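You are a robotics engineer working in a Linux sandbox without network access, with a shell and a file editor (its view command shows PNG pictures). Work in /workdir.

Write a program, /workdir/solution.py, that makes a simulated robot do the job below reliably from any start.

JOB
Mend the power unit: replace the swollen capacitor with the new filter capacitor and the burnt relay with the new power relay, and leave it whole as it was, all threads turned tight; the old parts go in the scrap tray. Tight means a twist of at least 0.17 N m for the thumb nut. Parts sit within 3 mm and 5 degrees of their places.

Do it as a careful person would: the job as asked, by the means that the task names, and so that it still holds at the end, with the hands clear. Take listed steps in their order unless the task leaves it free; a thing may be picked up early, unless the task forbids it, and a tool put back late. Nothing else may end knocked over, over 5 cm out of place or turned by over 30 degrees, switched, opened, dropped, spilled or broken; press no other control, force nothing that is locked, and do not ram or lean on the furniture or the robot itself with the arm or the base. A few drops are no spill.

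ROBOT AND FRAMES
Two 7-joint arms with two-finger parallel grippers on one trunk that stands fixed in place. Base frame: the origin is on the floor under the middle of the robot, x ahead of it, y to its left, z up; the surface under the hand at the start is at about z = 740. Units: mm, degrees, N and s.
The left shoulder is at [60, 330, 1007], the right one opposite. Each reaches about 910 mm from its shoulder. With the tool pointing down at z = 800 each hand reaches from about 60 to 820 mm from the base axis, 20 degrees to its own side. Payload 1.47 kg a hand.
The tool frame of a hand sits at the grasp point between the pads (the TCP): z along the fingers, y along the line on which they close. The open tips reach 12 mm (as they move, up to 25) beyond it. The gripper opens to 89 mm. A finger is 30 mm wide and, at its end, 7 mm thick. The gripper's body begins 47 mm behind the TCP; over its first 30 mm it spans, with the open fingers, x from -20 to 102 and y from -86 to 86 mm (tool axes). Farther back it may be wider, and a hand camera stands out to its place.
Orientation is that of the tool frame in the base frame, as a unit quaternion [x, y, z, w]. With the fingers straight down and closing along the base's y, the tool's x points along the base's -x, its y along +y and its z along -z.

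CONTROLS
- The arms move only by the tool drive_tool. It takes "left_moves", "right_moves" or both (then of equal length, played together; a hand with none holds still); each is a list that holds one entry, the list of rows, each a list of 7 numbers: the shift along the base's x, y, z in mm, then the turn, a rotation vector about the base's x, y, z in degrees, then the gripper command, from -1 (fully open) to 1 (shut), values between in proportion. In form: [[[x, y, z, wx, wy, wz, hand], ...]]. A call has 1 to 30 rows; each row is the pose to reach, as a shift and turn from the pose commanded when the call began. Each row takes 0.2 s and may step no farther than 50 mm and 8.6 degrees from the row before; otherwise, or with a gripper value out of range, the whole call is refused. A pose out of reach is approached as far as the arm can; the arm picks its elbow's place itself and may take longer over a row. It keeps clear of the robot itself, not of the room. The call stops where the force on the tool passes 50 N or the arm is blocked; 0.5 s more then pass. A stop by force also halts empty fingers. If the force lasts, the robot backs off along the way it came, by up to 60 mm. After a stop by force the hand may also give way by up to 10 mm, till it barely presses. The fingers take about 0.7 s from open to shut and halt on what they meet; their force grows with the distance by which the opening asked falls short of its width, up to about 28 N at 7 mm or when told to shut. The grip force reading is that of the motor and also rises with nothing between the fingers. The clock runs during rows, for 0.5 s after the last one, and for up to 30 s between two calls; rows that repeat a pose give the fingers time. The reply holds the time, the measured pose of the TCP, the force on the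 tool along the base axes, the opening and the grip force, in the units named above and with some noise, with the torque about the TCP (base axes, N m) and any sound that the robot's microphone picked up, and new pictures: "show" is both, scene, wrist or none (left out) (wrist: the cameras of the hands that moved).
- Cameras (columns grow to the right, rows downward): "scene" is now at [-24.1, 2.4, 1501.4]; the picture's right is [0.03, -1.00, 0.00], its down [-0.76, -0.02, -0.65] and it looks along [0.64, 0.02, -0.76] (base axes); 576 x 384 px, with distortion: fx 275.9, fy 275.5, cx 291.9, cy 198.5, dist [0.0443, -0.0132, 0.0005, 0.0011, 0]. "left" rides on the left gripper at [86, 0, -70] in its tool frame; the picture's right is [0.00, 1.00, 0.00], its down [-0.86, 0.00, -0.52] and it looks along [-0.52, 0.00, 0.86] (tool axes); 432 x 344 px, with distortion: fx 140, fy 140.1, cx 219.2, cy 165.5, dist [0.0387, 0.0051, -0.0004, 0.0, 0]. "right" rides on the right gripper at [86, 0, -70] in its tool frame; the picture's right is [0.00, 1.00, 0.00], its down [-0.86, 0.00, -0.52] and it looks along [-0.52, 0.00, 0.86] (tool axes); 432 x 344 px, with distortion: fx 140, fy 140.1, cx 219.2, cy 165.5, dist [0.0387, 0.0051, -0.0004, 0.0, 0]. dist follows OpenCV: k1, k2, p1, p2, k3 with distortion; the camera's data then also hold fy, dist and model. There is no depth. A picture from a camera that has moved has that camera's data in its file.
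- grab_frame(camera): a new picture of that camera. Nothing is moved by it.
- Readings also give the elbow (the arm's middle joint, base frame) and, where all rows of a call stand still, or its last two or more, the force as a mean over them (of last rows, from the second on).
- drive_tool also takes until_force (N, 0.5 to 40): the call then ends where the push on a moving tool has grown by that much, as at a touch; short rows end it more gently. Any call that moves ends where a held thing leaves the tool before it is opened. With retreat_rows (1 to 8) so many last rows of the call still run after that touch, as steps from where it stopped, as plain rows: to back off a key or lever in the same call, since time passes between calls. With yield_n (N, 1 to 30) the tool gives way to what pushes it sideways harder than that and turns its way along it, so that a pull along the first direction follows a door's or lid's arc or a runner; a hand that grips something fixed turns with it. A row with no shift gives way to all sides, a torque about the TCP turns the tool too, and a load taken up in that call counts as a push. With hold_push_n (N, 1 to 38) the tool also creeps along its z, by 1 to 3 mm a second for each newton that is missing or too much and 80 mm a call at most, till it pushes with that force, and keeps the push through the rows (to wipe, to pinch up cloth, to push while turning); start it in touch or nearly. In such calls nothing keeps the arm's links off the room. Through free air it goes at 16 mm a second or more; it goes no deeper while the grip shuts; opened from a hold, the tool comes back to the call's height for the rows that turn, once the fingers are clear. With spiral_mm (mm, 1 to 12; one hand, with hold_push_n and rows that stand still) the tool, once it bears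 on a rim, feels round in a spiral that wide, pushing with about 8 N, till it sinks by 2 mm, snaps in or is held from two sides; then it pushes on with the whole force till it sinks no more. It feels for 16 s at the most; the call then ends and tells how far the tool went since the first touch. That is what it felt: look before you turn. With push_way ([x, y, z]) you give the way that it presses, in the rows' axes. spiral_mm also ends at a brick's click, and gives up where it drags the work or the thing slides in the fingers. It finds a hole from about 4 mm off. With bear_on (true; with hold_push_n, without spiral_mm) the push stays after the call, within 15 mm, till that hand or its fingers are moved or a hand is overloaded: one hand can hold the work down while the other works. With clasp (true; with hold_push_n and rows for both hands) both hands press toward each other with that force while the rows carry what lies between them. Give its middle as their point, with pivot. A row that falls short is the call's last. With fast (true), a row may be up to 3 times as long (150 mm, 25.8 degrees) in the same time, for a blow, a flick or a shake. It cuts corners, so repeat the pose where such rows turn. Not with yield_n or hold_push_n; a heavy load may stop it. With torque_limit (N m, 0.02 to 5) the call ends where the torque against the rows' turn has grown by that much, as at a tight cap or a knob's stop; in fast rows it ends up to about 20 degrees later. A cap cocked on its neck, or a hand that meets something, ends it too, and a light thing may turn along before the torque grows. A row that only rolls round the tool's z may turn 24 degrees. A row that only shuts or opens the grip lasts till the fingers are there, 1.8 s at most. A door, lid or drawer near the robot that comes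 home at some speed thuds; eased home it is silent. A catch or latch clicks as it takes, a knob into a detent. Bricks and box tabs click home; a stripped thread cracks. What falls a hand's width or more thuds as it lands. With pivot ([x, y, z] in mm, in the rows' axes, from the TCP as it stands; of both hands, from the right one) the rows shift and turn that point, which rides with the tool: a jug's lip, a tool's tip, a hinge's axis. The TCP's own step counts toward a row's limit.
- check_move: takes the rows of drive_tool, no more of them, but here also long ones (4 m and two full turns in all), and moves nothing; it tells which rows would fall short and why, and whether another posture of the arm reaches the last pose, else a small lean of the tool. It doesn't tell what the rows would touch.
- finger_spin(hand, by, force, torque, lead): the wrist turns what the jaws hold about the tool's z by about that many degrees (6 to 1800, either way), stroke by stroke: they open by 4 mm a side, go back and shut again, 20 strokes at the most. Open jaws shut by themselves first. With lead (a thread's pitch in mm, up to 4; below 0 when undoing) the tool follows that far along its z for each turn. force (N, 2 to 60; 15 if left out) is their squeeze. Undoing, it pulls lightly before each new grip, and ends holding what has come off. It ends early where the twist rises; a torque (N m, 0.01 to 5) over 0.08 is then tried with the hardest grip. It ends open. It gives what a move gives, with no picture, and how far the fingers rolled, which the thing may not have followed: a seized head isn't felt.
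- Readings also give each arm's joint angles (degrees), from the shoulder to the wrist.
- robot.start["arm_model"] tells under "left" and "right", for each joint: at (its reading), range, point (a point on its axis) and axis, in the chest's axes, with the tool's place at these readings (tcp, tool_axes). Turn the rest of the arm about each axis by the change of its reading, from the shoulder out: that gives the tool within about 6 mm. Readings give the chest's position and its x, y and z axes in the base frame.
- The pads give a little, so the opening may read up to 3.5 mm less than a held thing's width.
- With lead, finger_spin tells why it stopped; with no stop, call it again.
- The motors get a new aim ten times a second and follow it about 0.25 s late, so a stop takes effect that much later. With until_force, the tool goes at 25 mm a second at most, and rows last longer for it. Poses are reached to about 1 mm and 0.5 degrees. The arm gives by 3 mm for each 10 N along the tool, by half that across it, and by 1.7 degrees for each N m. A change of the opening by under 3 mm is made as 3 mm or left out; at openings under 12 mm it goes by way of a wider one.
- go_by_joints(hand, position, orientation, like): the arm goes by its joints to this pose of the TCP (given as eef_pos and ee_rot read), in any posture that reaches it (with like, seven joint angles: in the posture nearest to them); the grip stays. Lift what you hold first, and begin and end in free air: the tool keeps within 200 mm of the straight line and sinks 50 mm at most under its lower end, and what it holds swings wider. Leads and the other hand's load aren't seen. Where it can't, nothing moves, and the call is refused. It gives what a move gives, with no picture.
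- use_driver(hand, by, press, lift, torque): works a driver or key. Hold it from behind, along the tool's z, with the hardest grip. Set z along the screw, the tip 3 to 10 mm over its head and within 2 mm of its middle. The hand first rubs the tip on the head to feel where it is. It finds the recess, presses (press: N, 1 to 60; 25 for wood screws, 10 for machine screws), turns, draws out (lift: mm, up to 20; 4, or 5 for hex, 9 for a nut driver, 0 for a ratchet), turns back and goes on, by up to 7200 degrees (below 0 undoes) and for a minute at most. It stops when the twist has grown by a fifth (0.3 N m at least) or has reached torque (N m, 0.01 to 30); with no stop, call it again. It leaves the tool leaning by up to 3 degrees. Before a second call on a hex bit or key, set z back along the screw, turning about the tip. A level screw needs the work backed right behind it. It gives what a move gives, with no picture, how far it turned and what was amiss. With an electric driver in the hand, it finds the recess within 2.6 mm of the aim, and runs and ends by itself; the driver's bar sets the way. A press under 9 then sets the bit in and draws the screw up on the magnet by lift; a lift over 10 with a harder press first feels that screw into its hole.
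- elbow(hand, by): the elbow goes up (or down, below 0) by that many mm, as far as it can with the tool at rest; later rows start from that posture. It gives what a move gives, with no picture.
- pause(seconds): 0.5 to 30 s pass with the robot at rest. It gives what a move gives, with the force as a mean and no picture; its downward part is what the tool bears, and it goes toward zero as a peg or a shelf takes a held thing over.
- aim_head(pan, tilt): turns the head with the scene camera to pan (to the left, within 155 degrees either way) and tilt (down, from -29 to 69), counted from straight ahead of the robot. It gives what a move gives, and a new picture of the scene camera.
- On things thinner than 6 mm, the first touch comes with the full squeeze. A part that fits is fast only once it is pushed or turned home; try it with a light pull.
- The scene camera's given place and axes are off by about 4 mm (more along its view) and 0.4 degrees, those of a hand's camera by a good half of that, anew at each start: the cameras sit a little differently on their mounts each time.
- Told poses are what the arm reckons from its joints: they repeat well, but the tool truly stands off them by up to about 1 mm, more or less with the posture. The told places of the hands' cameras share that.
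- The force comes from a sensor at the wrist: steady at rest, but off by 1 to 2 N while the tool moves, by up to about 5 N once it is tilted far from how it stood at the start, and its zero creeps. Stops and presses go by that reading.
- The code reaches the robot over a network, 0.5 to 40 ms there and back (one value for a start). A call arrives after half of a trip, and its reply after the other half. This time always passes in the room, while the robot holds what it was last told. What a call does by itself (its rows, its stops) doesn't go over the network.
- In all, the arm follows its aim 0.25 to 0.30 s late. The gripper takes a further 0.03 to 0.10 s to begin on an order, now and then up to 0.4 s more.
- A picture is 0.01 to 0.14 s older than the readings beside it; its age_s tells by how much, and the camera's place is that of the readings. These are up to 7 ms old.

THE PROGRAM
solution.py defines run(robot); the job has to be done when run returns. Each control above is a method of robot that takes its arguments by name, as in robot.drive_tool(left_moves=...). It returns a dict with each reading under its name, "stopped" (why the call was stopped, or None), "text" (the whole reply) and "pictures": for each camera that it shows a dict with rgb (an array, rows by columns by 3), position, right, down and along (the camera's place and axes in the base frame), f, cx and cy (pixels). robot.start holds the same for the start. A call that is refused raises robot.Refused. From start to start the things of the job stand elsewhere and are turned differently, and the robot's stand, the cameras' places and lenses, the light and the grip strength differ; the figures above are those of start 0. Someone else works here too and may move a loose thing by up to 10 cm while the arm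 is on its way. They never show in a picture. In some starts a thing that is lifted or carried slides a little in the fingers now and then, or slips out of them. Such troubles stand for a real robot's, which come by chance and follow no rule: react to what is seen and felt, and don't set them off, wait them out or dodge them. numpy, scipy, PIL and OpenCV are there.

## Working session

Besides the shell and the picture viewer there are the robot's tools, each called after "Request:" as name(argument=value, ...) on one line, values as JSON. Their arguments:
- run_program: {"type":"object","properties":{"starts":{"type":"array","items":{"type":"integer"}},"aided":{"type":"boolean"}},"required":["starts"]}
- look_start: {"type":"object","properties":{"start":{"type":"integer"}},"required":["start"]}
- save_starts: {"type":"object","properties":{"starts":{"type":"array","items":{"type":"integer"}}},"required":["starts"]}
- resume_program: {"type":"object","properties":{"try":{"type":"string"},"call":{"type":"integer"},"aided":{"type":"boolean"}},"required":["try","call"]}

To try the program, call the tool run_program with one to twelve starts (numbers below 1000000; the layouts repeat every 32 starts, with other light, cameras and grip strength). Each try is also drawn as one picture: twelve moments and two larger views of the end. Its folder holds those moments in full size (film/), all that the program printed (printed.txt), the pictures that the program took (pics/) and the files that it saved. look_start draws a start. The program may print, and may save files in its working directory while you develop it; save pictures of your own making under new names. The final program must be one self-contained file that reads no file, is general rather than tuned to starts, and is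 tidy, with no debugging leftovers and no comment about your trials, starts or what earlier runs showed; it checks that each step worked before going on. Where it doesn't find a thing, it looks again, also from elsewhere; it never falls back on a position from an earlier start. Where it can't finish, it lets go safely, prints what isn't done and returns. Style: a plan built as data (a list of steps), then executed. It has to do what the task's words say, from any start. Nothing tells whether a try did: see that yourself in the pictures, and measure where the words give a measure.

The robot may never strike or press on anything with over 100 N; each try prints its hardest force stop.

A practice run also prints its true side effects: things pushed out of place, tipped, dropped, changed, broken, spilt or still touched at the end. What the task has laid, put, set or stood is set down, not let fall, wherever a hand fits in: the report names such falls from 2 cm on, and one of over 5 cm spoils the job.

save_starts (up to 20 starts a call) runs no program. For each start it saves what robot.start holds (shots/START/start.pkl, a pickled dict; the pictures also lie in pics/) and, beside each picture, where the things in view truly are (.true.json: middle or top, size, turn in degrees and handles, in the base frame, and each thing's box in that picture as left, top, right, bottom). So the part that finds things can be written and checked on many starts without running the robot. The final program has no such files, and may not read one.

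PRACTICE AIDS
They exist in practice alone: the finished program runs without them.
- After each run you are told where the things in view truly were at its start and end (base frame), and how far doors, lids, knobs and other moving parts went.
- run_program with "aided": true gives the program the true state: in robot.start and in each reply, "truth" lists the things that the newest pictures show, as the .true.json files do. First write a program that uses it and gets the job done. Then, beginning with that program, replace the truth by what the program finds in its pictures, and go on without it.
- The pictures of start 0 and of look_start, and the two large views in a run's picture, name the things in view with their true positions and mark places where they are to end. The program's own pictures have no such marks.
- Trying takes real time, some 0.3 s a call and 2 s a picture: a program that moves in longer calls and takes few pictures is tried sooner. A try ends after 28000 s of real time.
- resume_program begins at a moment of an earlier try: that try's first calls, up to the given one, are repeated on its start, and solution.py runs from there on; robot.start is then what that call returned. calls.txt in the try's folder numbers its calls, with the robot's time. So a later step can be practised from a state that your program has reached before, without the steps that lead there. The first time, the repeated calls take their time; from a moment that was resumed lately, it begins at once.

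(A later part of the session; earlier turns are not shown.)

```bash
cd /workdir; cat dev/src/22_shapes.py dev/src/25_view.py
```

```text
# ---------------------------------------------------------------- shapes

class Shape:
    """What a camera sees of a thing.

    edges: rows of (point, direction, normal of one face, normal of the other face, way to the redder side).
    spots: rows of (point, normal times area), each with the name of its colour.
    solids: boxes that hide what lies behind them.
    """

    def __init__(self, edges, spots, colours, solids=()):
        self.edges, self.spots = np.reshape(edges, (-1, 5, 3)), np.reshape(spots, (-1, 2, 3))
        self.colours, self.solids = np.array(colours, str), list(solids)

    def __add__(self, other):
        return Shape(np.vstack([self.edges, other.edges]), np.vstack([self.spots, other.spots]),
                     np.r_[self.colours, other.colours], self.solids + other.solids)

    def placed(self, pose):
        edges, spots = self.edges @ pose[:3, :3].T, self.spots @ pose[:3, :3].T
        edges[:, 0] += pose[:3, 3]
        spots[:, 0] += pose[:3, 3]
        return Shape(edges, spots, self.colours, [Box(pose @ place, half) for place, half in self.solids])

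    def edges_only(self):
        return Shape(self.edges, [], [])

    @property
    def middle(self):
        return self.edges[:, 0].mean(0)


NOTHING = Shape([], [], [])
# Whether a colour is redder (1) or bluer (-1) than what usually lies beside it.
WARMTH = {"blue": -1, "slate": -1, "orange": 1, "red": 1, "yellow": 1, "brass": 1, "cream": 1, "silver": 1}


def rectangle(x, y):
    return np.array([[x[0], y[0]], [x[1], y[0]], [x[1], y[1]], [x[0], y[1]]], float)


def square(half):
    return rectangle((-half, half), (-half, half))


def circle(radius, count=36):
    angles = np.linspace(0, 2 * np.pi, count, endpoint=False)
    return radius * np.c_[np.cos(angles), np.sin(angles)]


def shares(length, step):
    count = max(1, round(length / step))
    return (np.arange(count) + 0.5) / count


def line(start, end, normal, other=(0, 0, 0), step=2.5, warm=(0, 0, 0)):
    """An edge between faces with these normals; with one normal, a border painted on that face."""
    start, way = np.array(start, float), np.subtract(end, start)
    return Shape([[start + share * way, unit_vector(way), normal, other, warm]
                  for share in shares(np.linalg.norm(way), step)], [], [])


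def face(outline, z, colour, up=1.0, step=2.5):
    """The spots of a level face."""
    low, size = outline.min(0), np.ptp(outline, axis=0)
    grid = [low + size * (a, b) for a in shares(size[0], step) for b in shares(size[1], step)]
    spots = [[(*point, z), (0, 0, up * size.prod() / len(grid))] for point in grid
             if colour and cv2.pointPolygonTest(outline.astype(np.float32), tuple(point), False) > 0]
    return Shape([], spots, [colour] * len(spots))


def patch(outline, z, colour, step=2.5):
    """A level patch of colour with its border."""
    borders = (line((*a, z), (*b, z), UP, step=step, warm=WARMTH.get(colour, 0) * np.cross(UP, (*b - a, 0)))
               for a, b in zip(outline, np.roll(outline, -1, 0)))
    return sum(borders, face(outline, z, colour, step=1.5 * step))


def prism(outline, z, side=None, top=None, bottom=None, step=2.5, rims=(0, 1)):
    """An upright solid with these colours; rims tells which of the lower and the upper rim show as edges."""
    shape = face(outline, z[1], top, 1.0, 1.5 * step) + face(outline, z[0], bottom, -1.0, 1.5 * step)
    ends, cold = np.roll(outline, -1, 0), -WARMTH.get(side, 0)
    normals = unit_vector(np.c_[(ends - outline)[:, ::-1] * (1, -1), np.zeros(len(ends))])
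    for a, b, normal, before in zip(outline, ends, normals, np.roll(normals, 1, 0)):
        shape += line((*a, z[0]), (*a, z[1]), normal, before, step, cold * (normal + before))
        for rim in rims:
            lid = (2 * rim - 1) * UP
            shape += line((*a, z[rim]), (*b, z[rim]), normal, lid, step, cold * (normal + lid))
        wide, high = np.linalg.norm(b - a), z[1] - z[0]
        grid = [(*(a + (b - a) * s), z[0] + high * t) for s in shares(wide, 2 * step) for t in shares(high, 2 * step)]
        if side:
            shape += Shape([], [[point, normal * wide * high / len(grid)] for point in grid], [side] * len(grid))
    return shape


def solid(x, y, z):
    return Shape([], [], [], [box(np.eye(4), x, y, z)])


def corners(of):
    signs = np.array([[x, y, z] for x in (-1, 1) for y in (-1, 1) for z in (-1, 1)])
    return carry(of.pose, signs * of.half)


def hidden(points, eye, boxes):
    """Which points lie behind one of the boxes."""
    behind = np.zeros(len(points), bool)
    for pose, half in boxes:
        start = (eye - pose[:3, 3]) @ pose[:3, :3]
        way = (points - eye) @ pose[:3, :3] + 1e-9
        cuts = np.stack([(0.6 - half - start) / way, (half - 0.6 - start) / way])
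        behind |= np.maximum(cuts.min(0).max(1), 0) < np.minimum(cuts.max(0).min(1), 1)
    return behind


# ---------------------------------------------------------------- pictures

NOMINAL_MOUNT = shift(86, 0, -70) @ turn(y=-31.12) @ turn(z=90)

# Hue (middle, half width), and the ranges of saturation and of brightness against the picture's highlights.
# A bore's brightness is taken against its surroundings; for a slotted wall, it is that of the ripple.
COLOURS = {
    "table": ((195, 30), (0.04, 0.24), (0.6, 9)),
    "slate": ((215, 14), (0.20, 0.60), (0.12, 0.85)),
    "blue": ((228, 12), (0.33, 9), (0.10, 9)),
    "orange": ((22, 14), (0.26, 9), (0.06, 9)),
    "red": ((0, 10), (0.45, 9), (0.22, 9)),
    "yellow": ((51, 11), (0.30, 9), (0.40, 9)),
    "brass": ((42, 12), (0.30, 9), (0.15, 9)),
    "bore": ((30, 35), (0.40, 9), (-9, 0.72)),
    "brown": ((33, 22), (0.13, 0.68), (-9, 0.8)),
    "slotted": ((0, 999), (-9, 0.3), (0.13, 9)),
    "silver": ((0, 999), (-9, 0.28), (0.25, 9)),
    "white": ((0, 999), (-9, 0.055), (0.85, 9)),
    "black": ((0, 999), (-9, 0.7), (-9, 0.28)),
}
# How much a match proves, for colours that the surroundings have as well.
PROOF = {"silver": 0.05, "black": 0.6}


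def ramp(value, width):
    return np.clip(0.5 + value / width, 0, 1)


class View:
    """A hand camera's picture and the camera's pose (x right, y down, z along the view)."""

    def __init__(self, picture, tool, width, mount):
        rgb = np.asarray(picture["rgb"], np.float32)
        body = rgb[-34:, 170:270].mean((0, 1))
        rgb = rgb * (body.mean() / body)
        self.rgb = rgb / np.percentile(rgb[:260].max(-1), 88)
        self.lens = np.array([[picture["f"], 0, picture["cx"] - 0.5],
                              [0, picture.get("fy", picture["f"]), picture["cy"] - 0.5], [0, 0, 1]])
        self.dist = np.array(picture.get("dist", np.zeros(5)), float)
        self.tool, self.width, self.pose = tool, width, tool @ mount
        self.eye = self.pose[:3, 3]
        self.hsv = cv2.cvtColor(cv2.GaussianBlur(self.rgb, (0, 0), 0.7), cv2.COLOR_RGB2HSV)
        self.clear = np.zeros(rgb.shape[:2], np.float32)
        self.clear[2:-2, 2:-2] = 1
        self.maps = {}

    def pixels(self, points):
        """Where points of the base frame show in the picture."""
        local = (np.asarray(points, float) - self.eye) @ self.pose[:3, :3]
        x, y = np.moveaxis(np.clip(local[..., :2] / np.maximum(local[..., 2:], 1e-3), -3, 3), -1, 0)
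        k1, k2, p1, p2, k3 = self.dist
        r2 = x * x + y * y
        scale = 1 + np.minimum(r2, 4) * (k1 + np.minimum(r2, 4) * (k2 + k3 * np.minimum(r2, 4)))
        bent = np.stack([x * scale + 2 * p1 * x * y + p2 * (r2 + 2 * x * x),
                         y * scale + p1 * (r2 + 2 * y * y) + 2 * p2 * x * y], -1)
        return bent * self.lens.diagonal()[:2] + self.lens[:2, 2]

    def on_level(self, pixels, z):
        """The points at height z that show at these pixels."""
        pixels = np.asarray(pixels, float)
        straight = cv2.undistortPoints(pixels.reshape(-1, 1, 2), self.lens, self.dist).reshape(pixels.shape)
        rays = np.concatenate([straight, np.ones_like(straight[..., :1])], -1) @ self.pose[:3, :3].T
        return self.eye + rays * (z - self.eye[2]) / np.minimum(rays[..., 2:], -1e-3)

    def without(self, hulls):
        """A copy in which whatever lies in line with each of these sets of corners counts as hidden."""
        view = copy.copy(self)
        view.clear, view.maps = self.clear.copy(), {}
        for points in hulls:
            hull = cv2.convexHull(np.round(self.pixels(points)).astype(np.int32))
            cv2.fillConvexPoly(view.clear, hull, 0)
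            cv2.polylines(view.clear, [hull], True, 0, 2)
        return view

    def without_hand(self):
        tip, half = tip_reach(self.width), self.width / 2
        pad = [(0, 0), (7.5, 0), (12, 14), (0, 46), (15, 46)]
        link = [(2, 34), (20, 34), (2, 66), (86 - half, tip + 62)]
        hulls = [[(x, side * (half + out), tip - back) for out, back in outline for x in (-FINGER_HALF, FINGER_HALF)]
                 for outline in (pad, link) for side in (-1, 1)]
        hulls.append([(x, y, -57) for x in (0, 53) for y in (-60, 60)])
        return self.without([carry(self.tool, hull) for hull in hulls])

    def colour(self, name):
        """For each pixel up to 1 where it has that colour, less than 0 where it hasn't, and 0 where it is hidden."""
        if name.startswith("not "):
            return 0.4 * self.clear - self.colour(name[4:])
        if name not in self.maps:
            (hue, hues), (pale, rich), (dim, bright) = COLOURS[name]
            h, s, v = np.moveaxis(self.hsv, -1, 0)
            if name == "bore":
                v = v / np.maximum(cv2.morphologyEx(v, cv2.MORPH_CLOSE, np.ones((11, 11))), 1e-3)
            elif name == "slotted":
                low, high = (cv2.morphologyEx(v, way, np.ones((7, 7))) for way in (cv2.MORPH_OPEN, cv2.MORPH_CLOSE))
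                v = cv2.GaussianBlur((high - low) / (high + 0.1), (0, 0), 1.5)
            match = (ramp(hues - np.abs(wrap(h - hue)), 6) * ramp(s - pale, 0.04 + 0.15 * max(pale, 0))
                     * ramp(rich - s, 0.08) * ramp(v - dim, 0.1) * ramp(bright - v, 0.12))
            self.maps[name] = (((0.6 + PROOF.get(name, 1)) * match - 0.6) * self.clear).astype(np.float32)
        return self.maps[name]

    def outlines(self):
        """A map of twice the size that peaks on edges, faint or strong, and tells which way they run."""
        if "outlines" not in self.maps:
            large = cv2.resize(self.rgb, None, fx=2, fy=2, interpolation=cv2.INTER_CUBIC)
            light = cv2.GaussianBlur(np.maximum(large, 0.01) ** 1.5, (0, 0), 1.0)
            dx, dy = (cv2.Sobel(light, -1, *order, scale=0.25) for order in ((1, 0), (0, 1)))
            xx, yy, xy = (dx * dx).sum(-1), (dy * dy).sum(-1), (dx * dy).sum(-1)
            around = cv2.GaussianBlur(xx + yy, (0, 0), 3.0) + 0.001 * light.mean(-1) ** (2 / 3)
            self.maps["outlines"] = np.dstack([xx - yy, 2 * xy]) / around[..., None]
        return self.maps["outlines"]

    @staticmethod
    def read(image, pixels, method=cv2.INTER_LINEAR):
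        """The image's values at pixels given as a table of rows and columns."""
        return cv2.remap(image, pixels.astype(np.float32), None, method, borderMode=cv2.BORDER_CONSTANT)

    def shows(self, name, points):
        """The colour's agreement at points of the base frame, given as a table of rows and columns."""
        return self.read(self.colour(name), self.pixels(points))


# ---------------------------------------------------------------- fitting shapes to pictures

def nudged(pose, pivot, axes, nudges):
    """The pose after each row of nudges: a shift along the axes and a turn about them at the pivot."""
    nudges, pivot, axes = np.atleast_2d(nudges), carry(pose, pivot), axes[:3, :3]
    turns = Rot.from_rotvec(nudges[:, 3:] @ axes.T, degrees=True).as_matrix()
    poses = np.tile(np.eye(4), (len(nudges), 1, 1))
    poses[:, :3, :3] = turns @ pose[:3, :3]
    poses[:, :3, 3] = pivot + nudges[:, :3] @ axes.T + turns @ (pose[:3, 3] - pivot)
    return poses


def likeness(shape, poses, views):
    """How well the shape's colours agree with the pictures at each pose, from -1 to 1."""
    poses = np.reshape(poses, (-1, 4, 4))
    turns = poses[:, :3, :3].transpose(0, 2, 1)
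    points, normals = shape.spots[:, 0] @ turns + poses[:, None, :3, 3], shape.spots[:, 1] @ turns
    score, total = np.zeros(len(poses)), np.zeros(len(poses))
    for view in views:
        toward = view.eye - points
        areas = np.maximum(np.sum(normals * toward, -1), 0) / np.sum(toward * toward, -1) ** 1.5
        pixels = view.pixels(points)
        for name in np.unique(shape.colours):
            chosen = shape.colours == name
            score += np.sum(areas[:, chosen] * view.read(view.colour(name), pixels[:, chosen]), 1)
        total += np.sum(areas * (0.4 + 0.6 * view.read(view.clear, pixels)), 1)
    return score / max(total.max(), 1e-9)


def seek(shape, pose, views, spread, axes=LEVEL, rounds=9, count=140):
    """Search round a pose for the one where the colours agree best. Gives it and its likeness."""
    random, spread = np.random.default_rng(1), np.array(spread, float)
    middle, reach = np.zeros(6), spread
    for _ in range(rounds):
        nudges = np.vstack([middle, middle + reach * random.normal(size=(count, 6))])
        far = np.sum((nudges / np.maximum(spread, 1e-9)) ** 2, 1)
        scores = likeness(shape, nudged(pose, shape.middle, axes, nudges), views) - 0.002 * far
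        best = nudges[np.argsort(-scores)[:count // 12]]
        middle, reach = best[:count // 30].mean(0), 0.3 * reach + 0.8 * best.std(0)
    found = nudged(pose, shape.middle, axes, middle)[0]
    return found, likeness(shape, found, views)[0]


def edges_in_sight(shape, pose, view):
    """The shape's outlines, creases and painted borders that face the camera."""
    eye = carry(inv(pose), view.eye)
    points, _, first, second, _ = np.moveaxis(shape.edges, 1, 0)
    facing = np.array([np.sum(normal * unit_vector(eye - points), 1) for normal in (first, second)])
    crease = (np.sum(first * second, 1) < 0.7) & (facing.min(0) > 0.2)
    return shape.edges[(((facing[0] > 0) ^ (facing[1] > 0)) | crease) & ~hidden(points, eye, shape.solids)]


def trace(shape, pose, views, spread, axes=LEVEL):
    """Search round a pose for the one whose edges the pictures show best. It must fit clearly better to lie far off.

    Colours play no part, as a glossy thing takes on those of its surroundings when seen from close by.
    """
    random, spread, sights = np.random.default_rng(1), np.array(spread, float), []
    for view in views:
        points, ways = np.moveaxis(edges_in_sight(shape, pose, view)[:, :2], 1, 0)
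        x, y = (view.pixels(carry(pose, points + ways)) - view.pixels(carry(pose, points))).T
        lengths = np.hypot(x, y) + 1e-6
        sights.append((view, points, np.c_[y * y - x * x, -2 * x * y] / lengths[:, None] / lengths.sum()))
    nudges = random.normal(size=(1500, 6)) * random.uniform(0.1, 1.5, (1500, 1))
    for jitter in 0.25 * 0.65 ** np.arange(7):
        poses = nudged(pose, shape.middle, axes, nudges * spread)
        scores = -0.03 * np.sum(np.log1p((4 * nudges) ** 2) + 0.3 * nudges ** 2, 1)
        for view, points, weights in sights:
            pixels = view.pixels(points @ poses[:, :3, :3].transpose(0, 2, 1) + poses[:, None, :3, 3])
            scores += np.einsum("nec,ec->n", view.read(view.outlines(), 2 * pixels + 0.5), weights)
        best = nudges[np.argsort(-scores)[:40]]
        one, other = best[random.integers(40, size=(2, 400))]
        nudges = np.vstack([best, np.repeat(best, 10, 0) + 0.5 * (one - other) * (jitter < 0.15)
                            + jitter * random.normal(size=(400, 6)) * random.uniform(size=(400, 1))])
    return poses[scores.argmax()]


# Blur spreads the bright side of an edge into the dark one, by up to so many pixels.
GLARE = 0.8


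def edge_offsets(shape, pose, view, reach):
    """The shape's points on edges in sight, their normals in the picture, and where the picture has an edge."""
    edges = edges_in_sight(shape, pose, view)
    pixels = view.pixels(carry(pose, edges[:, 0]))
    shown = view.read(view.clear, pixels[None])[0] > 0.9 if len(edges) else []
    (points, ways, _, _, warm), pixels = np.moveaxis(edges[shown], 1, 0), pixels[shown]
    if not len(points):
        return points, pixels, np.zeros(0), np.zeros(0)
    along = unit_vector(view.pixels(carry(pose, points + 0.5 * ways)) - pixels)
    across = along[:, ::-1] * (1, -1)
    sense = np.sign(np.sum((view.pixels(carry(pose, points + 0.5 * unit_vector(warm))) - pixels) * across, 1))
    steps = np.arange(-reach - 1, reach + 1.01, 0.5)
    scan = pixels[:, None] + steps[:, None] * across[:, None]
    profile = sum(view.read(view.rgb, scan + side * along[:, None], cv2.INTER_CUBIC) for side in (-1, 0, 1)) / 3
    profile = cv2.GaussianBlur(profile, (5, 1), 1.0, borderType=cv2.BORDER_REPLICATE)
    slope = np.linalg.norm(profile[:, 2:] - profile[:, :-2], axis=-1)
    warmth = (profile[..., 0] - profile[..., 2]) / (np.abs(profile[..., 0] + profile[..., 2]) + 0.08)
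    before, here, after = slope[:, :-2], slope[:, 1:-1], slope[:, 2:]
    peaks = here * (here >= before) * (here > after)
    peaks *= ramp(sense[:, None] * (warmth[:, 4:] - warmth[:, :-4]) + 0.015, 0.06)
    rows, best = np.arange(len(points)), np.argmax(peaks * np.exp(-(steps[2:-2] / reach) ** 2), 1)
    bend = np.minimum(before + after - 2 * here, -1e-6)[rows, best]
    offsets = steps[2:-2][best] + np.clip(0.25 * (before - after)[rows, best] / bend, -0.25, 0.25)
    one, other = np.maximum([profile[rows, best].sum(1), profile[rows, best + 4].sum(1)], 0.01)
    offsets -= GLARE * (one - other) / (one + other)
    return points, across, offsets, peaks[rows, best] ** 2 / (peaks[rows, best] ** 2 + 0.04 ** 2)


def snap(shape, pose, views, spread, axes=LEVEL, reaches=(3, 3, 2, 2, 1.5, 1.5, 1.5)):
    """Move a nearly right pose till the shape's edges lie on the pictures'. Gives it and the share that do."""
    nudge, share = np.zeros(6), 0.0
    prior = 1 / np.maximum(spread, 1e-3) ** 2
    for reach in reaches:
        poses = nudged(pose, shape.middle, axes, nudge + np.vstack([np.zeros(6), 0.01 * np.eye(6)]))
        rows = []
        for view in views:
            points, across, offsets, trust = edge_offsets(shape, poses[0], view, reach)
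            pixels = view.pixels([carry(each, points) for each in poses])
            rows.append(np.c_[np.sum((pixels[1:] - pixels[0]) * across, -1).T / 0.01, offsets, trust])
        rows = np.vstack(rows)
        slopes, offsets, trust, step = rows[:, :6], rows[:, 6], rows[:, 7], np.zeros(6)
        for scale in (0.6 * reach, 0.35 * reach, 0.3 * reach):
            weights = trust / (1 + ((offsets - slopes @ step) / scale) ** 2) ** 2
            step = np.linalg.solve(slopes.T * weights @ slopes + np.diag(prior),
                                   slopes.T @ (weights * offsets) - prior * nudge)
        nudge += step
        share = np.sum(trust * (np.abs(offsets - slopes @ step) < 0.75)) / max(len(trust), 20)
    return nudged(pose, shape.middle, axes, nudge)[0], share


def find_mount(picture, width):
    """How a hand's camera truly sits, from where its own fingers show in a picture."""
    view, pads = View(picture, np.eye(4), width, NOMINAL_MOUNT), pad_shape(width)
    rough, _ = seek(pads, np.eye(4), [view], (2, 2, 1, 0, 0, 0), NOMINAL_MOUNT)
    fine, share = snap(pads, rough, [view], (3, 3, 4, 0, 0, 0), NOMINAL_MOUNT, (4, 3, 3, 2, 2, 1.5, 1.5))
    return inv(fine) @ NOMINAL_MOUNT, share


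def grid(x, y, z, step):
    """A table of level points that covers these ranges."""
    return np.stack(np.broadcast_arrays(np.arange(*x, step)[:, None], np.arange(*y, step), z), -1)


def find_table(views):
    """The ranges of x and y that the table's top covers, or None."""
    points = grid((150, 1100), (-700, 900), TABLE, 5)
    top = np.max([view.shows("table", points) for view in views], 0) > 0.3
    _, labels, sizes, _ = cv2.connectedComponentsWithStats(cv2.morphologyEx(
        top.astype(np.uint8), cv2.MORPH_OPEN, np.ones((5, 5))))
    if len(sizes) < 2 or sizes[1:, cv2.CC_STAT_AREA].max() < 3000:
        return None
    x, y, _ = points[labels == 1 + sizes[1:, cv2.CC_STAT_AREA].argmax()].T
    return tuple(np.percentile(x, [0.3, 99.7])), tuple(np.percentile(y, [0.3, 99.7]))


def search(thing, rest, count, views, x, y, level):
    """Look for a thing that rests in this way within these ranges. Gives the poses where its colours agree best."""
    shape, step, found = thing.shape, thing.size / 5, []
    anchor = carry(rest, shape.spots[shape.colours == thing.colour, 0].mean(0))
    cells = grid(x, y, level + anchor[2], step)
    if cells.size:
        coloured = np.max([view.shows(thing.colour, cells) for view in views], 0)
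        cells = cells[cv2.morphologyEx(coloured, cv2.MORPH_CLOSE, np.ones((5, 5))) > 0.05]
    if not cells.size:
        return found
    turned = np.array([turn(z=yaw) @ shift(*-anchor) @ rest for yaw in thing.yaws])
    tried = np.concatenate([shift(*cell) @ turned for cell in cells[::1 + len(cells) // 300]])
    scores = likeness(shape, tried, views)
    while len(found) < count and scores.max() > 0:
        pose = tried[scores.argmax()]
        found.append(seek(shape, pose, views, (0.6 * step, 0.6 * step, 0, 0, 0, 9), rounds=6, count=90)[0])
        alike = tried[:, :3, thing.axis] @ pose[:3, thing.axis] > 0.7
        scores[alike & (np.linalg.norm((tried - pose)[:, :3, 3], axis=1) < thing.size)] = -1
    return found
```

```bash
cd /workdir; cat dev/src/27_things.py
```

```text
# ---------------------------------------------------------------- the things of the job

def pad_shape(width):
    """The outlines of the finger pads in the tool frame; they tell how the camera sits on its mount."""
    pads = NOTHING
    for side in (-1, 1):
        outline = (line((15, 1.5 * side, -1), (15, 5 * side, -1), (1, 0, 0), step=0.6)
                   + line((15, 7.85 * side, -3), (15, 7.85 * side, -11), (1, 0, 0), step=1.6)
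                   + line((15, 8.8 * side, -18), (15, 8.8 * side, -32), (1, 0, 0), step=2)
                   + line((11, 0.45 * side, 0), (-10, 0.45 * side, 0), (0, -side, 0), step=2)
                   + line((-14.9, 0, -4), (-14.9, 0, -34), (0, -side, 0), step=2)
                   + face(rectangle((-15, 15), (-40, 0)), 0, "black", side).placed(turn(x=90))
                   + face(rectangle((0, 40), sorted((0, 8 * side))), 15, "black").placed(turn(y=90)))
        pads += outline.placed(shift(0, side * width / 2, tip_reach(width)))
    return pads


def vented_wall(slots, length, half):
    """A wall of the guard, with its outside at z = 0. Its slots count only where they are seen fairly square on."""
    borders = (line((x + side, -length / 2, z), (x + side, length / 2, z), normal, normal / 2, step=7)
               for x in slots for side in (-1.6, 1.6) for z, normal in ((0, UP), (-1.5, -UP)))
    fields = (face(rectangle((x - 3.5, x + 3.5), (-length / 2, length / 2)), 0, "slotted", 4.0, 7) for x in slots)
    return sum((*borders, *fields), solid((-half, half), (-28, 27), (-1.8, 0)))


# The unit's frame lies on the table under its middle, with y toward the transformer.
STUD = shift(0, -48, 0)
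BASE_TOP, SOCKET_TOP, STUD_TOP = 27.0, 36.8, 90.0
SOCKETS = (patch(square(13.8), SOCKET_TOP, "cream", 1.5).placed(STUD @ shift(x=-31))
           + patch(rectangle((-11.9, 11.9), (-14.8, 14.8)), SOCKET_TOP, "cream", 1.5).placed(STUD @ shift(x=31)))
LABEL = (-58, -40), (11, 81)
FITTINGS = [box(STUD @ shift(x=x), (-14, 14), (-15, 15), (BASE_TOP, SOCKET_TOP)) for x in (-31, 31)]
FITTINGS.append(box(LEVEL, *LABEL, (BASE_TOP, BASE_TOP + 1.5)))
PEGS = sum((patch(square(2.8), 31, "black", 1.5).placed(STUD @ shift(x, y)) for x in (-52, 52) for y in (-22.3, 22.3)),
           NOTHING)
UNIT = (prism(rectangle((-66.7, 66.7), (-94.7, 94.7)), (3, BASE_TOP), "slate", step=4).edges_only()
        + face(rectangle((-37, 66), (-16, 10)), BASE_TOP, "slate", step=8)
        + face(rectangle((-66, -38), (-16, 7)), BASE_TOP, "slate", step=8)
        + face(rectangle((40, 66), (10, 94)), BASE_TOP, "slate", step=8)
        + face(rectangle((-66, 66), (-94, -79)), BASE_TOP, "slate", step=8)
        + face(rectangle((-66, 66), (84, 94)), BASE_TOP, "slate", step=8)
        + patch(rectangle(*LABEL), BASE_TOP, "yellow", 4)
        + patch(rectangle((-10, 10), (22, 76)), 81, None, 5)
        + face(rectangle((-30, -17), (31, 65)), 74, "brass", step=5) + (SOCKETS + PEGS).edges_only()
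        + solid((-67, 67), (-95, 95), (3, BASE_TOP)) + solid((-15, 15), (17, 80), (BASE_TOP, 81))
        + solid((-33, 33), (28, 68), (BASE_TOP + 8, 74)) + solid((-3, 3), (-3, 3), (BASE_TOP, STUD_TOP)).placed(STUD))

# A part's frame lies under the middle of its body, with z from the pins to the head and the key mark toward -y.
CAPACITOR = sum((line((3 * side, -14.6, 4), (3 * side, -14.6, 33), (0.17 * side, -1, 0), warm=(-side, 0, 0))
                 for side in (-1, 1)),
                prism(circle(14.75), (0.6, 35.3), "blue", None, "blue") + patch(circle(12.4, 24), 35.3, "silver"))
CAPACITOR.colours = np.where((CAPACITOR.spots[:, 0, 1] < -14.4) & (CAPACITOR.spots[:, 0, 2] > 3), "silver",
                             CAPACITOR.colours)
RELAY = sum((line((12.8, -12, 3.6), (12.8, 12, 3.6), (1, 0, 0), warm=UP).placed(turn(z=angle))
             for angle in (0, 90, 180, 270)),
            prism(square(12.55), (3.6, 29.3), "orange", "orange", rims=(1,))
            + prism(square(12.55), (0, 3.6), "black", None, "black", rims=(0,)))
OLD_CAPACITOR = prism(circle(14.75), (0.6, 35.3), "brown", "brown", "brown")
OLD_RELAY = prism(square(12.55), (0, 29.3), "brown", "brown", "black")
BORE = face(circle(2.4, 10), 0, "bore", 6.0, 1.2) + patch(circle(2.9, 20), 0, None)
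NUT = sum((solid((-10.6, 10.6), (-4.4, 4.4), (4, 13)).placed(turn(z=angle)) for angle in (0, 45, 90, 135)),
          prism(circle(11, 28), (4, 13), "brass", "brass", "brass", step=2)
          + prism(circle(6.5, 12), (0, 4), "brass", None, None, 3, (0,))
          + BORE.placed(shift(z=13)) + BORE.placed(turn(x=180)))
GUARD = sum((vented_wall(range(-reach, reach + 1, 8), 31, half).placed(turn(z=yaw) @ shift(0, -out, 29.5) @ turn(x=90))
             for yaw, out, half, reach in ((0, 28, 58, 48), (90, 58, 28, 16), (180, 28, 58, 48), (270, 58, 28, 16))),
            vented_wall([side * x for side in (-1, 1) for x in range(20, 49, 7)], 35, 58).placed(shift(z=56))
            + prism(rectangle((-58, 58), (-28, 28)), (0, 56), "silver", "silver", "silver", step=4)
            + patch(rectangle((-56, 56), (-26, 26)), 0, "slotted", 4).placed(turn(x=180)))
TRAY_FLOOR = 4.0
TRAY = sum((solid((-65, 65), sorted((46 * side, 50 * side)), (0, 22))
            + solid(sorted((61 * side, 65 * side)), (-50, 50), (0, 22)) for side in (-1, 1)),
           prism(rectangle((-63, 63), (-48, 48)), (0, 22), "red", "red", step=7, rims=(1,))
           + solid((-65, 65), (-50, 50), (0, TRAY_FLOOR)))
POSTER_LEAN = turn(y=-60)
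POSTER = ((patch(rectangle((0, 297), (-210, 210)), 0, None, 12)
           + face(rectangle((0, 60), (-210, 210)), 0, "not table", step=14)
           + solid((0, 297), (-210, 210), (-40, 0))).placed(POSTER_LEAN)
          + face(rectangle((-36, 0), (-250, 250)), 0, "table", step=14)
          + face(rectangle((0, 45), (210, 270)), 0, "table", step=10)
          + face(rectangle((0, 45), (-270, -210)), 0, "table", step=10))
PINS = 8.0
OFFER_HOLD = 10.5
LEAN = 25.0


class Thing:
    """A thing on the table: how it looks, the room that it takes, and where it was last seen."""

    def __init__(self, name, shape, colour, size, bounds=None, yaws=range(0, 360, 15)):
        self.name, self.shape, self.colour, self.size = name, shape, colour, size
        self.bounds, self.rests, self.yaws, self.axis = bounds or shape.solids, [LEVEL], yaws, 0
        self.seen, self.recalled, self.holder, self.fitted, self.fell = None, None, None, False, False

    @property
    def pose(self):
        return self.seen

    @property
    def middle(self):
        return carry(self.pose, self.bounds[0].pose[:3, 3])

    def boxes(self, frame=LEVEL):
        return [] if self.pose is None else [Box(frame @ self.pose @ pose, half) for pose, half in self.bounds]

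    def look_alikes(self, pose):
        """This pose, and others that may be taken for it."""
        return [pose]


class Piece(Thing):
    """A thing that belongs on the unit, at its home. It is either fitted there, held, or lies loose.

    It is picked up for one of three purposes: to use it, to move it elsewhere, or to tip it onto a better face.
    """

    def __init__(self, name, shape, colour, extent, unit, home, fitted, depth, pins=0.0, is_round=False):
        x, y, z = extent
        super().__init__(name, shape, colour, y, [box(LEVEL, (-x / 2, x / 2), (-y / 2, y / 2), (0, z))])
        self.unit, self.home, self.fitted, self.is_new = unit, STUD @ home, fitted, not fitted
        self.width, self.length, self.depth, self.pins, self.is_round = y, z, depth, pins, is_round
        self.grip, self.purpose, self.up, self.close_views, self.axis = None, None, UP, [], 2 * (x == y)
        self.rests = [shift(z=pins), shift(z=z) @ turn(y=180), shift(z=y / 2) @ turn(x=-90)]
        if x != y:
            self.rests.append(shift(z=x / 2) @ turn(y=90))

    @property
    def pose(self):
        if self.holder:
            return self.holder.pose @ self.grip
        return self.place if self.fitted else self.seen

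    @property
    def place(self):
        return None if self.unit.pose is None else self.unit.pose @ self.home

    @property
    def top(self):
        return self.face_toward(self.pose[2, :3])

    def look_alikes(self, pose):
        middle = self.bounds[0].pose
        flips = [turn(y=180)] if self.axis else [turn(x=angle) for angle in (90, 180, 270)]
        return [pose] + [raised(pose @ middle @ flip @ inv(middle), -self.pins * round(pose[2, 2])) for flip in flips]

    def face_toward(self, direction):
        """The normal, in its own frame, of the part of its surface that faces most in this direction."""
        if abs(unit_vector(direction)[2]) > 0.7:
            return np.sign(direction[2]) * UP
        angle = heading(direction)
        return turn(z=angle if self.is_round else 90 * round(angle / 90))[:3, 0]

    def span(self, way):
        """How far it extends along a direction of its own frame."""
        if self.is_round:
            return self.width * np.hypot(*way[:2]) + self.length * abs(way[2])
        return 2 * np.abs(way) @ self.bounds[0].half

    def tips_left(self, top):
        """How often it has to be tipped before it can be used, if this face is up."""
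        if self.pins:
            return int(self.is_new and abs(top[2]) > 0.5)
        return 0 if top[2] > 0.5 else 1 if abs(top[2]) < 0.5 and (self.is_round or abs(top[0]) > 0.5) else 2

    def tipped(self, tool):
        """What points up when a hand that takes it at this slanting pose has tipped it, all but onto its next face."""
        toward = -tool[:3, 2] @ self.pose[:3, :3]
        return unit_vector(self.face_toward(toward - toward @ self.top * self.top) + 0.14 * self.top)

    def head_grasp(self, depth=None):
        """The tool pose, in its own frame, at which the fingertips reach this far down from its head.

        The hand that takes a plug-in part leans toward the robot, as it can't reach the sockets otherwise.
        """
        head = shift(z=self.length - (self.depth if depth is None else depth))
        if self.pins:
            head = head @ shift(x=-6) @ turn(y=-LEAN) @ shift(x=FINGER_HALF) @ turn(z=180)
        return head @ FINGERS_DOWN @ shift(z=-tip_reach(self.width))

    def resting(self, x, y, level, yaw):
        """The pose in which it would rest at this spot once set down, turned by yaw about the vertical."""
        pose = turn(z=yaw) @ aligning(self.pose[:3, :3] @ self.up, UP) @ self.pose
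        high = self.span(self.up) / 2 + self.pins * (self.up[2] > 0.5)
        return shift(*(x, y, level + high) - carry(pose, self.bounds[0].pose[:3, 3])) @ pose

    def _grasp_frames(self):
        """Frames at its middle, with z out of its top and y along a line on which the fingers can close."""
        top, axes = self.top, np.eye(4)
        lies = abs(top[2]) < 0.5
        ahead = -UP if lies else np.array([-1.0, 0, 0])
        axes[:3, :3] = np.array([ahead, np.cross(top, ahead), top]).T
        turned = [axes @ turn(z=yaw) for yaw in range(0, 360, 30 if self.is_round and not lies else 90)]
        middle = self.pose @ self.bounds[0].pose
        return [middle @ each for each in turned if abs(self.span(each[:3, 1]) - self.width) < 1]

    def _tipping_grasps(self):
        """Slanting grasps after which the hand can set it on a better face without meeting the table first."""
        balls, rise = hand_balls(self.width + 16), max(self.span(self.top) / 2 - 22, 0)
        radii = balls[:, 3] + 7 * (balls[:, 3] > 10)
        for frame, pitch, aside, deep in itertools.product(self._grasp_frames(), (35, 45, 55, 62), (0, 6, 11), (1, 4)):
            for side in (-1, 1):
                tool = (frame @ shift(z=rise) @ turn(y=side * pitch) @ turn(x=180)
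                        @ shift(x=-side * aside, z=deep - tip_reach(self.width)))
                up, points = self.tipped(tool), carry(inv(self.pose @ self.bounds[0].pose) @ tool, balls[:, :3])
                fall = max((radii - points @ up).max() - self.span(up) / 2, 0)
                if fall < 5 and self.tips_left(up) < self.tips_left(self.top):
                    yield 0.3 * pitch + aside - 4 * deep + 3 * fall, tool

    def grasps(self, purpose):
        """Tool poses that take it from above, each with how awkward it is.

        A new part is taken by its pin end for use, with the pins toward the camera, so that its head stands out.
        """
        top, frames = self.top, self._grasp_frames()
        if purpose == "tip":
            yield from self._tipping_grasps()
        if purpose == "tip" or purpose == "use" and self.tips_left(top):
            return
        alongs, pitches = (0, 7, -7), (0, 15, -15, 30, -30, 45, -45)
        rolls = (0, 12, -12, 24, -24, 36, -36) if abs(top[2]) < 0.5 and self.is_round else (0, 8, -8, 16, -16)
        if purpose == "use" and self.is_new:
            frames, alongs, pitches = frames[:1], (self.length / 2 - OFFER_HOLD + FINGER_HALF,), (0, 12, 22)
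        elif purpose == "use" and not self.pins:
            alongs = pitches = rolls = (0,)
        high = self.span(top)
        depth = min(26, high - (3 if self.pins else 1.5)) - high / 2
        for frame, along, pitch, roll in itertools.product(frames, alongs, pitches, rolls):
            dip = FINGER_HALF * np.sin(np.radians(abs(pitch))) + np.sin(np.radians(abs(roll))) * self.width / 4
            tool = (frame @ shift(x=along, z=max(-2 - depth, 0)) @ turn(x=roll) @ turn(y=pitch) @ turn(x=180)
                    @ shift(z=max(depth - dip, 1) - tip_reach(self.width)))
            backward = purpose == "use" and not (self.pins or self.is_round) and frame is not frames[0]
            yield 2 * abs(along) + abs(pitch) + abs(roll) * (1 if self.is_round else 3) + 20 * backward, tool


def read_stripe(view, pose):
    """The turn about a capacitor's axis that brings its frame's -y to the white stripe, or None.

    A highlight on the sleeve is pale as well, but it stays bluish and fades out slowly on both sides.
    """
    angles = np.arange(-180.0, 180.0, 2.0)
    outward = np.c_[np.sin(np.radians(angles)), -np.cos(np.radians(angles)), 0 * angles]
    points = carry(pose, 15 * outward[:, None] + np.arange(13.0, 33.0)[:, None] * UP)
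    facing = np.sum(outward @ pose[:3, :3].T * unit_vector(view.eye - points[:, 0]), 1)
    pixels = view.pixels(points)
    red, _, blue = np.moveaxis(view.read(view.rgb, pixels), -1, 0)
    pale = np.percentile(np.clip(red / np.maximum(blue, 0.05), 0, 1), 30, axis=1)
    shown = (view.read(view.clear, pixels).mean(1) > 0.7) & (facing > 0.25)

    def round_about(values, steps):
        return np.array([np.roll(values, step) for step in steps])

    band = round_about(pale, range(-4, 5)).min(0)
    steep, gentle = np.sort([round_about(pale, side * np.arange(8, 11)).mean(0) for side in (-1, 1)], 0)
    stripe = (band > 0.85) & (band - steep > 0.27) & (band - gentle > 0.08) & round_about(shown, range(-10, 11)).all(0)
    return angles[np.argmax(stripe * round_about(pale, range(-6, 7)).mean(0))] if stripe.any() else None


def read_label(view, pose):
    """The turn about a relay's axis that brings its frame's -y to the bar beside the print on its head, or None."""
    if unit_vector(view.eye - pose[:3, 3]) @ pose[:3, 2] < 0.5:
        return None
    x, y, _ = np.moveaxis(grid((-12, 12.1), (-12.5, 12.6), 0, 0.5), -1, 0)
    bar = (np.abs(y + 10.6) < 0.8) & (np.abs(x) < 10)
    lines = (np.abs(np.abs(x + 1.1) - 3.7) < 1.7) & (np.abs(y - 0.5) < 8.5)
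    label, matches = (1.5 * bar + lines).astype(np.float32), []
    for angle in (0, 90, 180, 270):
        pixels = view.pixels(carry(pose @ turn(z=angle), grid((-15, 15.1), (-15, 15.1), 29.6, 0.5)))
        red, green, blue = np.moveaxis(view.read(view.rgb, pixels, cv2.INTER_CUBIC), -1, 0)
        paint = np.clip(2.5 * (red - blue), 0, np.maximum(red, 0))
        closed = cv2.morphologyEx(np.pad(paint, 8), cv2.MORPH_CLOSE, np.ones((9, 9)))[8:-8, 8:-8]
        ink = (closed - paint) / (closed + 0.1)
        matches.append(cv2.matchTemplate(np.sqrt(ink), label, cv2.TM_CCOEFF_NORMED).max())
    second, first = np.sort(matches)[-2:]
    return 90.0 * np.argmax(matches) if first > max(second + 0.12, 0.5) else None
```

```bash
cd /workdir; cat dev/src/30_arm.py
```

```text
# ---------------------------------------------------------------- moving an arm

# Low things that aren't looked for, such as the spares holder, count as a layer on the table.
LOW_CLUTTER, CLUTTER = 10.0, 18.0
SWAYS = (8, 3, 0)


class Arm:
    """One arm: its latest readings, and moves that keep it clear of the room."""

    LINK_MARGIN = 18.0

    def __init__(self, rig, side):
        self.rig, self.side = rig, side
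        self.chain = Chain(rig.reply, side)
        self.aim = self.pose
        self.command = -1.0
        self.held = None
        self.mounts, self.barred = [], []

    def _reading(self, name):
        return self.rig.reply[f"{self.side}_{name}"]

    @property
    def pose(self):
        pose = shift(*self._reading("eef_pos"))
        pose[:3, :3] = Rot.from_quat(self._reading("ee_rot")).as_matrix()
        return pose

    @property
    def joints(self):
        return np.array(self._reading("joint angles"))

    @property
    def width(self):
        return self._reading("width")

    @property
    def force(self):
        return np.array(self.rig.reply.get(f"{self.side}_mean force", self._reading("force")))

    @property
    def torque(self):
        return np.array(self._reading("ft_torque"))

    @property
    def other(self):
        return self.rig.left if self.side == "right" else self.rig.right

    @property
    def parked(self):
        return apart(self.aim, self.rig.home(self)) < 1

    def view_of(self, picture):
        """The view of a picture just taken. Pictures with the open, empty hand also tell how the camera sits."""
        if self.width > OPEN - 3 and len(self.mounts) < 6:
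            self.mounts.append(find_mount(picture, self.width))
        mounts, shares = map(np.array, zip(*self.mounts))
        return View(picture, self.pose, self.width, np.average(mounts, 0, (shares + 0.01) ** 8)).without_hand()

    def look(self):
        self.rest(1)
        return self.view_of(self.rig.robot.grab_frame(camera=self.side)["pictures"][self.side])

    def move(self, *goals, step=30.0, hold=0, **options):
        """Go straight from pose to pose. Tells why the move was stopped, or None."""
        poses = [pose for a, b in zip((self.aim,) + goals, goals) for pose in poses_between(a, b, step, 7.5)]
        while poses:
            now, poses = poses[:24], poses[24:]
            rows = [[*(pose - self.aim)[:3, 3], *rotvec(pose @ inv(self.aim)), self.command] for pose in now]
            rows += rows[-1:] * (0 if poses else hold)
            stopped = self.rig.call("drive_tool", **{self.side + "_moves": [np.array(rows).tolist()]}, **options)
            if stopped and "row's line" in stopped:
                way = (now[-1] - self.aim)[:3, 3]
                share = np.clip((self.pose - self.aim)[:3, 3] @ way / max(way @ way, 1e-9), 0, 1)
                self.aim = shift(*way * share) @ self.aim
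            elif stopped or any("out of reach" in key for key in self.rig.reply):
                self.aim = self.pose
                stopped = stopped or "out of reach"
            else:
                self.aim = at_height(now[-1], self.pose[2, 3]) if "hold_push_n" in options else now[-1]
            if stopped:
                return stopped
        return None

    def go(self, goal, step=30.0, hold=0):
        """A straight move through free air."""
        self._check(self.move(goal, step=step, hold=hold))

    def _check(self, stopped):
        self.rig.check_holds()
        if stopped:
            raise Slipped(f"the {self.side} hand was stopped: {stopped}")

    def feel(self, goal, force=4.0, step=5.0):
        """Go toward a pose till something is touched. Tells how many mm of the way were left."""
        stopped = self.move(goal, step=step, until_force=force)
        self._check(stopped and "force on the tool changed" not in stopped and stopped)
        return float(np.linalg.norm((goal - self.pose)[:3, 3])) if stopped else 0.0

    def rest(self, rows=3):
        """Stand still for a moment, which gives the force as a mean."""
        self.move(self.aim, hold=rows - 1)

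    def steady_force(self):
        self.rest()
        return self.force

    def open(self, width=OPEN):
        self.command = float(np.clip(1 - 2 * width / OPEN, -1, 1))
        for rows in (1, 3):
            if abs(self.width - width) > 2.5:
                self.rest(rows)
        if self.held:
            self.held.seen, self.held.holder, self.held = self.held.pose, None, None

    def shut(self):
        self.command = 1.0
        self.move(self.aim)
        self.rest(2)
        return self.width

    def hold(self, piece, pose=None, purpose="use"):
        """Note that the piece, at this pose, is now in this hand, where the fingers have centred it."""
        piece.up = piece.tipped(self.pose) if purpose == "tip" else piece.top if pose is None else UP
        middle = piece.bounds[0].pose
        grip = inv(self.pose) @ (piece.pose if pose is None else pose) @ middle
        grip = aligning(grip[:3, :3] @ piece.face_toward(grip[1, :3]), (0, 1, 0)) @ grip
        grip[1, 3] = 0
        piece.grip, piece.holder, piece.purpose, self.held = grip @ inv(middle), self, purpose, piece
        piece.fitted, piece.fell, piece.close_views = False, piece.fell and purpose != "use", []

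    def grips(self, piece):
        return -4.5 < self.width - piece.width < 4

    def spin(self, **options):
        stopped = self.rig.call("finger_spin", hand=self.side, **options)
        self.aim = self.pose
        self.command = 1.0 if self._reading("gripper_force") > 8 else 1 - 2 * self.width / OPEN
        return stopped or ""

    def balls(self, width=None):
        """Balls in the tool frame that cover the hand with what it holds, or else the empty hand at this opening."""
        balls = hand_balls(self.width if width is None else width)
        if width is not None or not self.held:
            return balls
        pose, half = self.held.bounds[0]
        filling = itertools.product(*(np.linspace(6 - reach, reach - 6, int(reach / 9) + 1) for reach in half))
        points = np.vstack([carry(pose, list(filling)), [(0, y, 6 - self.held.pins) for y in (-5, 5)]])
        return np.vstack([balls, np.c_[carry(self.held.grip, points), np.full(len(points), 7)]])

    def hand_gap(self, poses, boxes, width=None):
        """How far the hand stays from the boxes at these tool poses."""
        balls = self.balls(width)
        return (distance_to(boxes, np.array([carry(pose, balls[:, :3]) for pose in poses])) - balls[:, 3]).min()

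    def above(self, pose):
        """The lowest pose straight above this one in which the hand and its load are clear of the things."""
        boxes, poses = self.rig.obstacles(floor=LOW_CLUTTER), [raised(pose, up) for up in range(0, 120, 4)]
        return next((each for each in poses if self.hand_gap([each], boxes) > 8), poses[-1])

    def _padded_balls(self, postures, width=None):
        """The middles and radii of balls that cover the arm, with a margin, and the hand with its load."""
        middles, radii = self.chain.balls(postures, self.balls(width))
        return middles, radii + self.LINK_MARGIN * (np.arange(len(radii)) < LINKS)

    def _gaps(self, paths, boxes, width=None, shun_other=True):
        """How far the links and the hand stay from the boxes and the other arm, for each posture of these paths."""
        middles, radii = self._padded_balls(paths.reshape(-1, 7), width)
        gaps = np.minimum(distance_to(boxes, middles), self.other.distance(middles) if shun_other else 1e4) - radii
        return np.minimum.reduceat(gaps, [0, LINKS], 1).reshape(*paths.shape[:2], 2)

    def distance(self, points):
        """How far these points are from this arm as it stands, less a margin."""
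        middles, radii = self.chain.balls(self.joints, self.balls())
        between = cdist(points.reshape(-1, 3), middles[0, radii > 5.8]) - radii[radii > 5.8]
        return between.min(-1).reshape(points.shape[:-1]) - 8

    def _merits(self, firsts, poses, width=None):
        """How well each posture for the first pose suits straight moves through the others."""
        way = [pose for a, b in zip(poses, poses[1:]) for pose in poses_between(a, b, 25, 10)]
        paths = self.chain.follow(firsts, [poses[0]] + way)
        middles, radii = self._padded_balls(paths.reshape(-1, 7))
        gap = distance_to(self.rig.obstacles(floor=0), middles[:, :LINKS]) - radii[:LINKS]
        gap = np.minimum(gap.reshape(len(paths), -1).min(1),
                         self._gaps(paths, self.rig.room(), width, self.other.parked).min((1, 2)))
        play, bend = self.chain.play(paths).min(1), paths[..., 3].min(1)
        merit = (np.minimum(gap, 30) + np.minimum(play, 25) + 0.6 * np.minimum(np.abs(paths[..., 5]).min(1), 25)
                 + np.minimum(bend, 55) - 0.25 * np.abs(firsts[:, 2])
                 - 0.08 * np.abs(firsts[:, 4]) - 0.02 * np.abs(firsts - self.joints).sum(1))
        return np.where((gap > 0) & (play > 7) & (bend > 35), merit, -np.inf)

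    def postures_for(self, poses, width=None):
        """Postures for the first pose from which the others can be reached in straight moves, best first."""
        firsts = self.chain.postures(poses[0], self.joints)
        merits = self._merits(firsts, poses, width) if len(firsts) else np.zeros(0)
        order = np.argsort(-merits)[:np.isfinite(merits).sum()]
        return firsts[order], merits[order]

    def reaches(self, *poses, width=None):
        is_barred = any(np.abs((poses[0] - pose) * (20, 20, 20, 1)).max() < 5 for pose in self.barred)
        return not is_barred and len(self.postures_for(poses, width)[0]) > 0

    def fits(self, poses, margin, width=None, floor=0.0):
        """Whether the hand has room at these poses, and the arm can go straight from one to the next."""
        boxes = self.rig.room() + self.rig.obstacles(floor=floor)
        return self.hand_gap(poses, boxes, width) > margin and self.reaches(*poses, width=width)

    def leads_through(self, *poses):
        """Whether straight moves lead through these poses from the posture that the arm has now."""
        return bool(np.isfinite(self._merits(self.joints[None], [self.aim, *poses])[0]))

    def _free(self, paths, boxes):
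        """Which paths of postures keep away from the boxes and the other arm, as far as their ends allow."""
        gaps, along = self._gaps(paths, boxes), np.linspace(0, 1, paths.shape[1])[:, None]
        needed = np.minimum(gaps[:, :1] - 2 + 15 * along, gaps[:, -1:] - 2 + 15 * (1 - along))
        needed = np.minimum(needed, (-8, 5) if self.held else (8, 12))
        return (gaps >= needed).all((1, 2)) & (gaps[:, -1] > -8).all(1)

    def _route(self, goal, boxes):
        """Postures that lead to the goal posture without coming near anything, or None."""
        start, halfway = self.joints, (self.joints + goal) / 2

        def paths(vias, count):
            return np.concatenate([np.linspace(start, vias, count), np.linspace(vias, goal, count)]).swapaxes(0, 1)

        for spread in (0, 8, 16, 28, 40):
            vias = halfway + spread * self.rig.random.normal(size=(60 if spread else 1, 7))
            vias = vias[self._free(paths(vias, 10), boxes) & (self.chain.play(vias) > 3)]
            for via in sorted(vias, key=lambda each: np.linalg.norm(each - halfway)):
                if self._free(paths(via[None], 60), boxes)[0]:
                    return [via, goal] if spread else [goal]
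        return None

    def _kept_low(self, postures, boxes, sway):
        """Bend the way through these postures so that the load stays low and far from the table's edges.

        That is where a fall does least harm. The way sways aside by so many steps at most.
        Gives the postures of the bent way, and its poses.
        """
        stations = np.clip(np.arange(-4, len(postures) + 4), 0, len(postures) - 1)
        postures = postures[stations]
        poses, (balls, radii) = self.chain.forward(postures)[0], self._padded_balls(postures)
        middles = (poses @ self.held.grip @ self.held.bounds[0].pose)[:, :3, 3]
        course = np.linspace(middles[0], middles[-1], stations[-1] + 1)[stations]
        wrists = poses[:, :3, 3] - 290 * poses[:, :3, 2] - self.chain.points[0]
        stretch = max(*np.linalg.norm(wrists[[0, -1]], axis=1), 690)
        across = unit_vector(np.cross(UP, course[-1] - course[0] + (0, 1e-3, 0)))
        offsets = np.array([14 * out * across + 10 * up * UP for out in range(-sway, sway + 1) for up in range(-7, 11)])
        steps = cdist(offsets, offsets)
        steps, home = np.where(steps < 18, np.hypot(steps, 12), np.inf), np.abs(offsets).sum(1).argmin()
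        total, came = np.where(np.arange(len(offsets)) == home, 0, np.inf), []
        for station in range(1, len(stations)):
            spots = course[station] + offsets
            risk = np.maximum(spots[:, 2] - TABLE, 1) * (1 + (140 / np.maximum(self.rig.inland(spots), 20)) ** 2)
            options = total + steps * risk[:, None]
            came.append(options.argmin(1))
            total, shifts = options.min(1), spots - middles[station]
            live = np.isfinite(total) & (spots[:, 2] > TABLE)
            outer = balls[station, 5:] + shifts[live, None]
            gaps = (np.minimum(distance_to(boxes, outer), self.other.distance(outer)) - radii[5:]).min(1)
            excess = np.linalg.norm(wrists[station] + shifts[live], axis=1) - stretch
            total[live] += 300 * (np.maximum(12 - gaps, 0) ** 2 + np.maximum(excess, 0) ** 2)
            total[~live] = np.inf
        nodes = [home]
        for before in reversed(came):
            nodes.insert(0, before[nodes[0]])
        bends = offsets[nodes]
        bends[1:-1] = (bends[:-2] + 2 * bends[1:-1] + bends[2:]) / 4
        poses[:, :3, 3] += course + bends - middles
        return self.chain.follow(postures, [poses] * 4)[:, -1], list(poses)

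    def _low_route(self, goal, boxes, sway):
        """Postures that lead to the goal posture while the load stays low, or None."""
        postures, _ = self._kept_low(np.linspace(self.joints, goal, 25), boxes, sway)
        for stride in (4, 2):
            route = postures[::stride]
            path = np.vstack([np.linspace(a, b, 4) for a, b in zip(route, route[1:])])
            if self.chain.play(route[1:]).min() > 3 and self._free(path[None], boxes)[0]:
                return list(route[1:])
        return None

    def _direct_way(self, poses, winding, boxes, least):
        """Poses that lead to the first of these by plain moves and end in a posture of at least this merit, or None.

        On top of the shortest turn, the hand rolls by the winding on its way.
        """
        way = [self.aim] + poses_between(self.aim, poses[0], 15, 6, 60 if winding else 1)
        way = [pose @ turn(z=roll) for pose, roll in zip(way, np.linspace(0, winding, len(way)))]
        path = self.chain.follow(self.joints, way)
        if self.chain.play(path).min() < 6 or not self._merits(path[:, -1], poses) > least:
            return None
        if not self.held or len(way) == 2:
            return poses[:1] if self._free(path, boxes)[0] else None
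        for sway in SWAYS:
            way = self._kept_low(path[0, ::2 if winding else 1], boxes, sway)[1][1:-1] + poses[:1]
            bent = self.chain.follow(self.joints, [self.aim] + way)
            if self.chain.play(bent).min() > 6 and self._free(bent, boxes) and self._merits(bent[:, -1], poses) > least:
                return way
        return None

    def travel(self, pose, then=(), onward=()):
        """Go to a pose in free air, in a posture that suits the straight moves then to come and, if it can, onward."""
        poses = [pose, *then, *onward] if onward and self.reaches(pose, *then, *onward) else [pose, *then]
        boxes = self.rig.room() + self.rig.obstacles(floor=LOW_CLUTTER if self.held else CLUTTER)
        for _ in range(3):
            goals, merits = self.postures_for(poses)
            least = max(merits, default=-1e3) - (60 if self.held else 14)
            ways = (self._direct_way(poses, winding, boxes, least) for winding in (0, 360, -360)[:3 if self.held else 1])
            way = next(filter(None, ways), None)
            if way:
                return self._check(self.move(*way, step=40))
            routes = itertools.chain((self._low_route(goal, boxes, sway) for goal in goals[:12:3] for sway in SWAYS
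                                      if self.held),
                                     (self._route(goal, boxes) for goal in goals[:8]))
            route = next(filter(None, routes), None)
            if route and self._follow(route, pose):
                return None
        self.barred.append(pose)
        raise Slipped(f"the {self.side} arm has no free way to {np.round(pose[:3, 3])}")

    def _follow(self, route, end):
        """Go through the postures of a route in short legs. Tells whether the robot took them all."""
        for target in route:
            start = self.joints
            legs = int(np.ceil(np.max(np.abs(target - start) / [25, 20, 30, 25, 60, 40, 120]) + 1e-6))
            for leg in range(1, legs + 1):
                posture = start + (target - start) * leg / legs
                pose = end if leg == legs and target is route[-1] else self.chain.forward(posture)[0][0]
                try:
                    stopped = self.rig.call("go_by_joints", hand=self.side, position=pose[:3, 3].tolist(),
                                            orientation=Rot.from_matrix(pose[:3, :3]).as_quat().tolist(),
                                            like=posture.tolist())
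                except self.rig.robot.Refused:
                    return False
                self.aim = self.pose if stopped else pose
                self._check(stopped)
        return True
```

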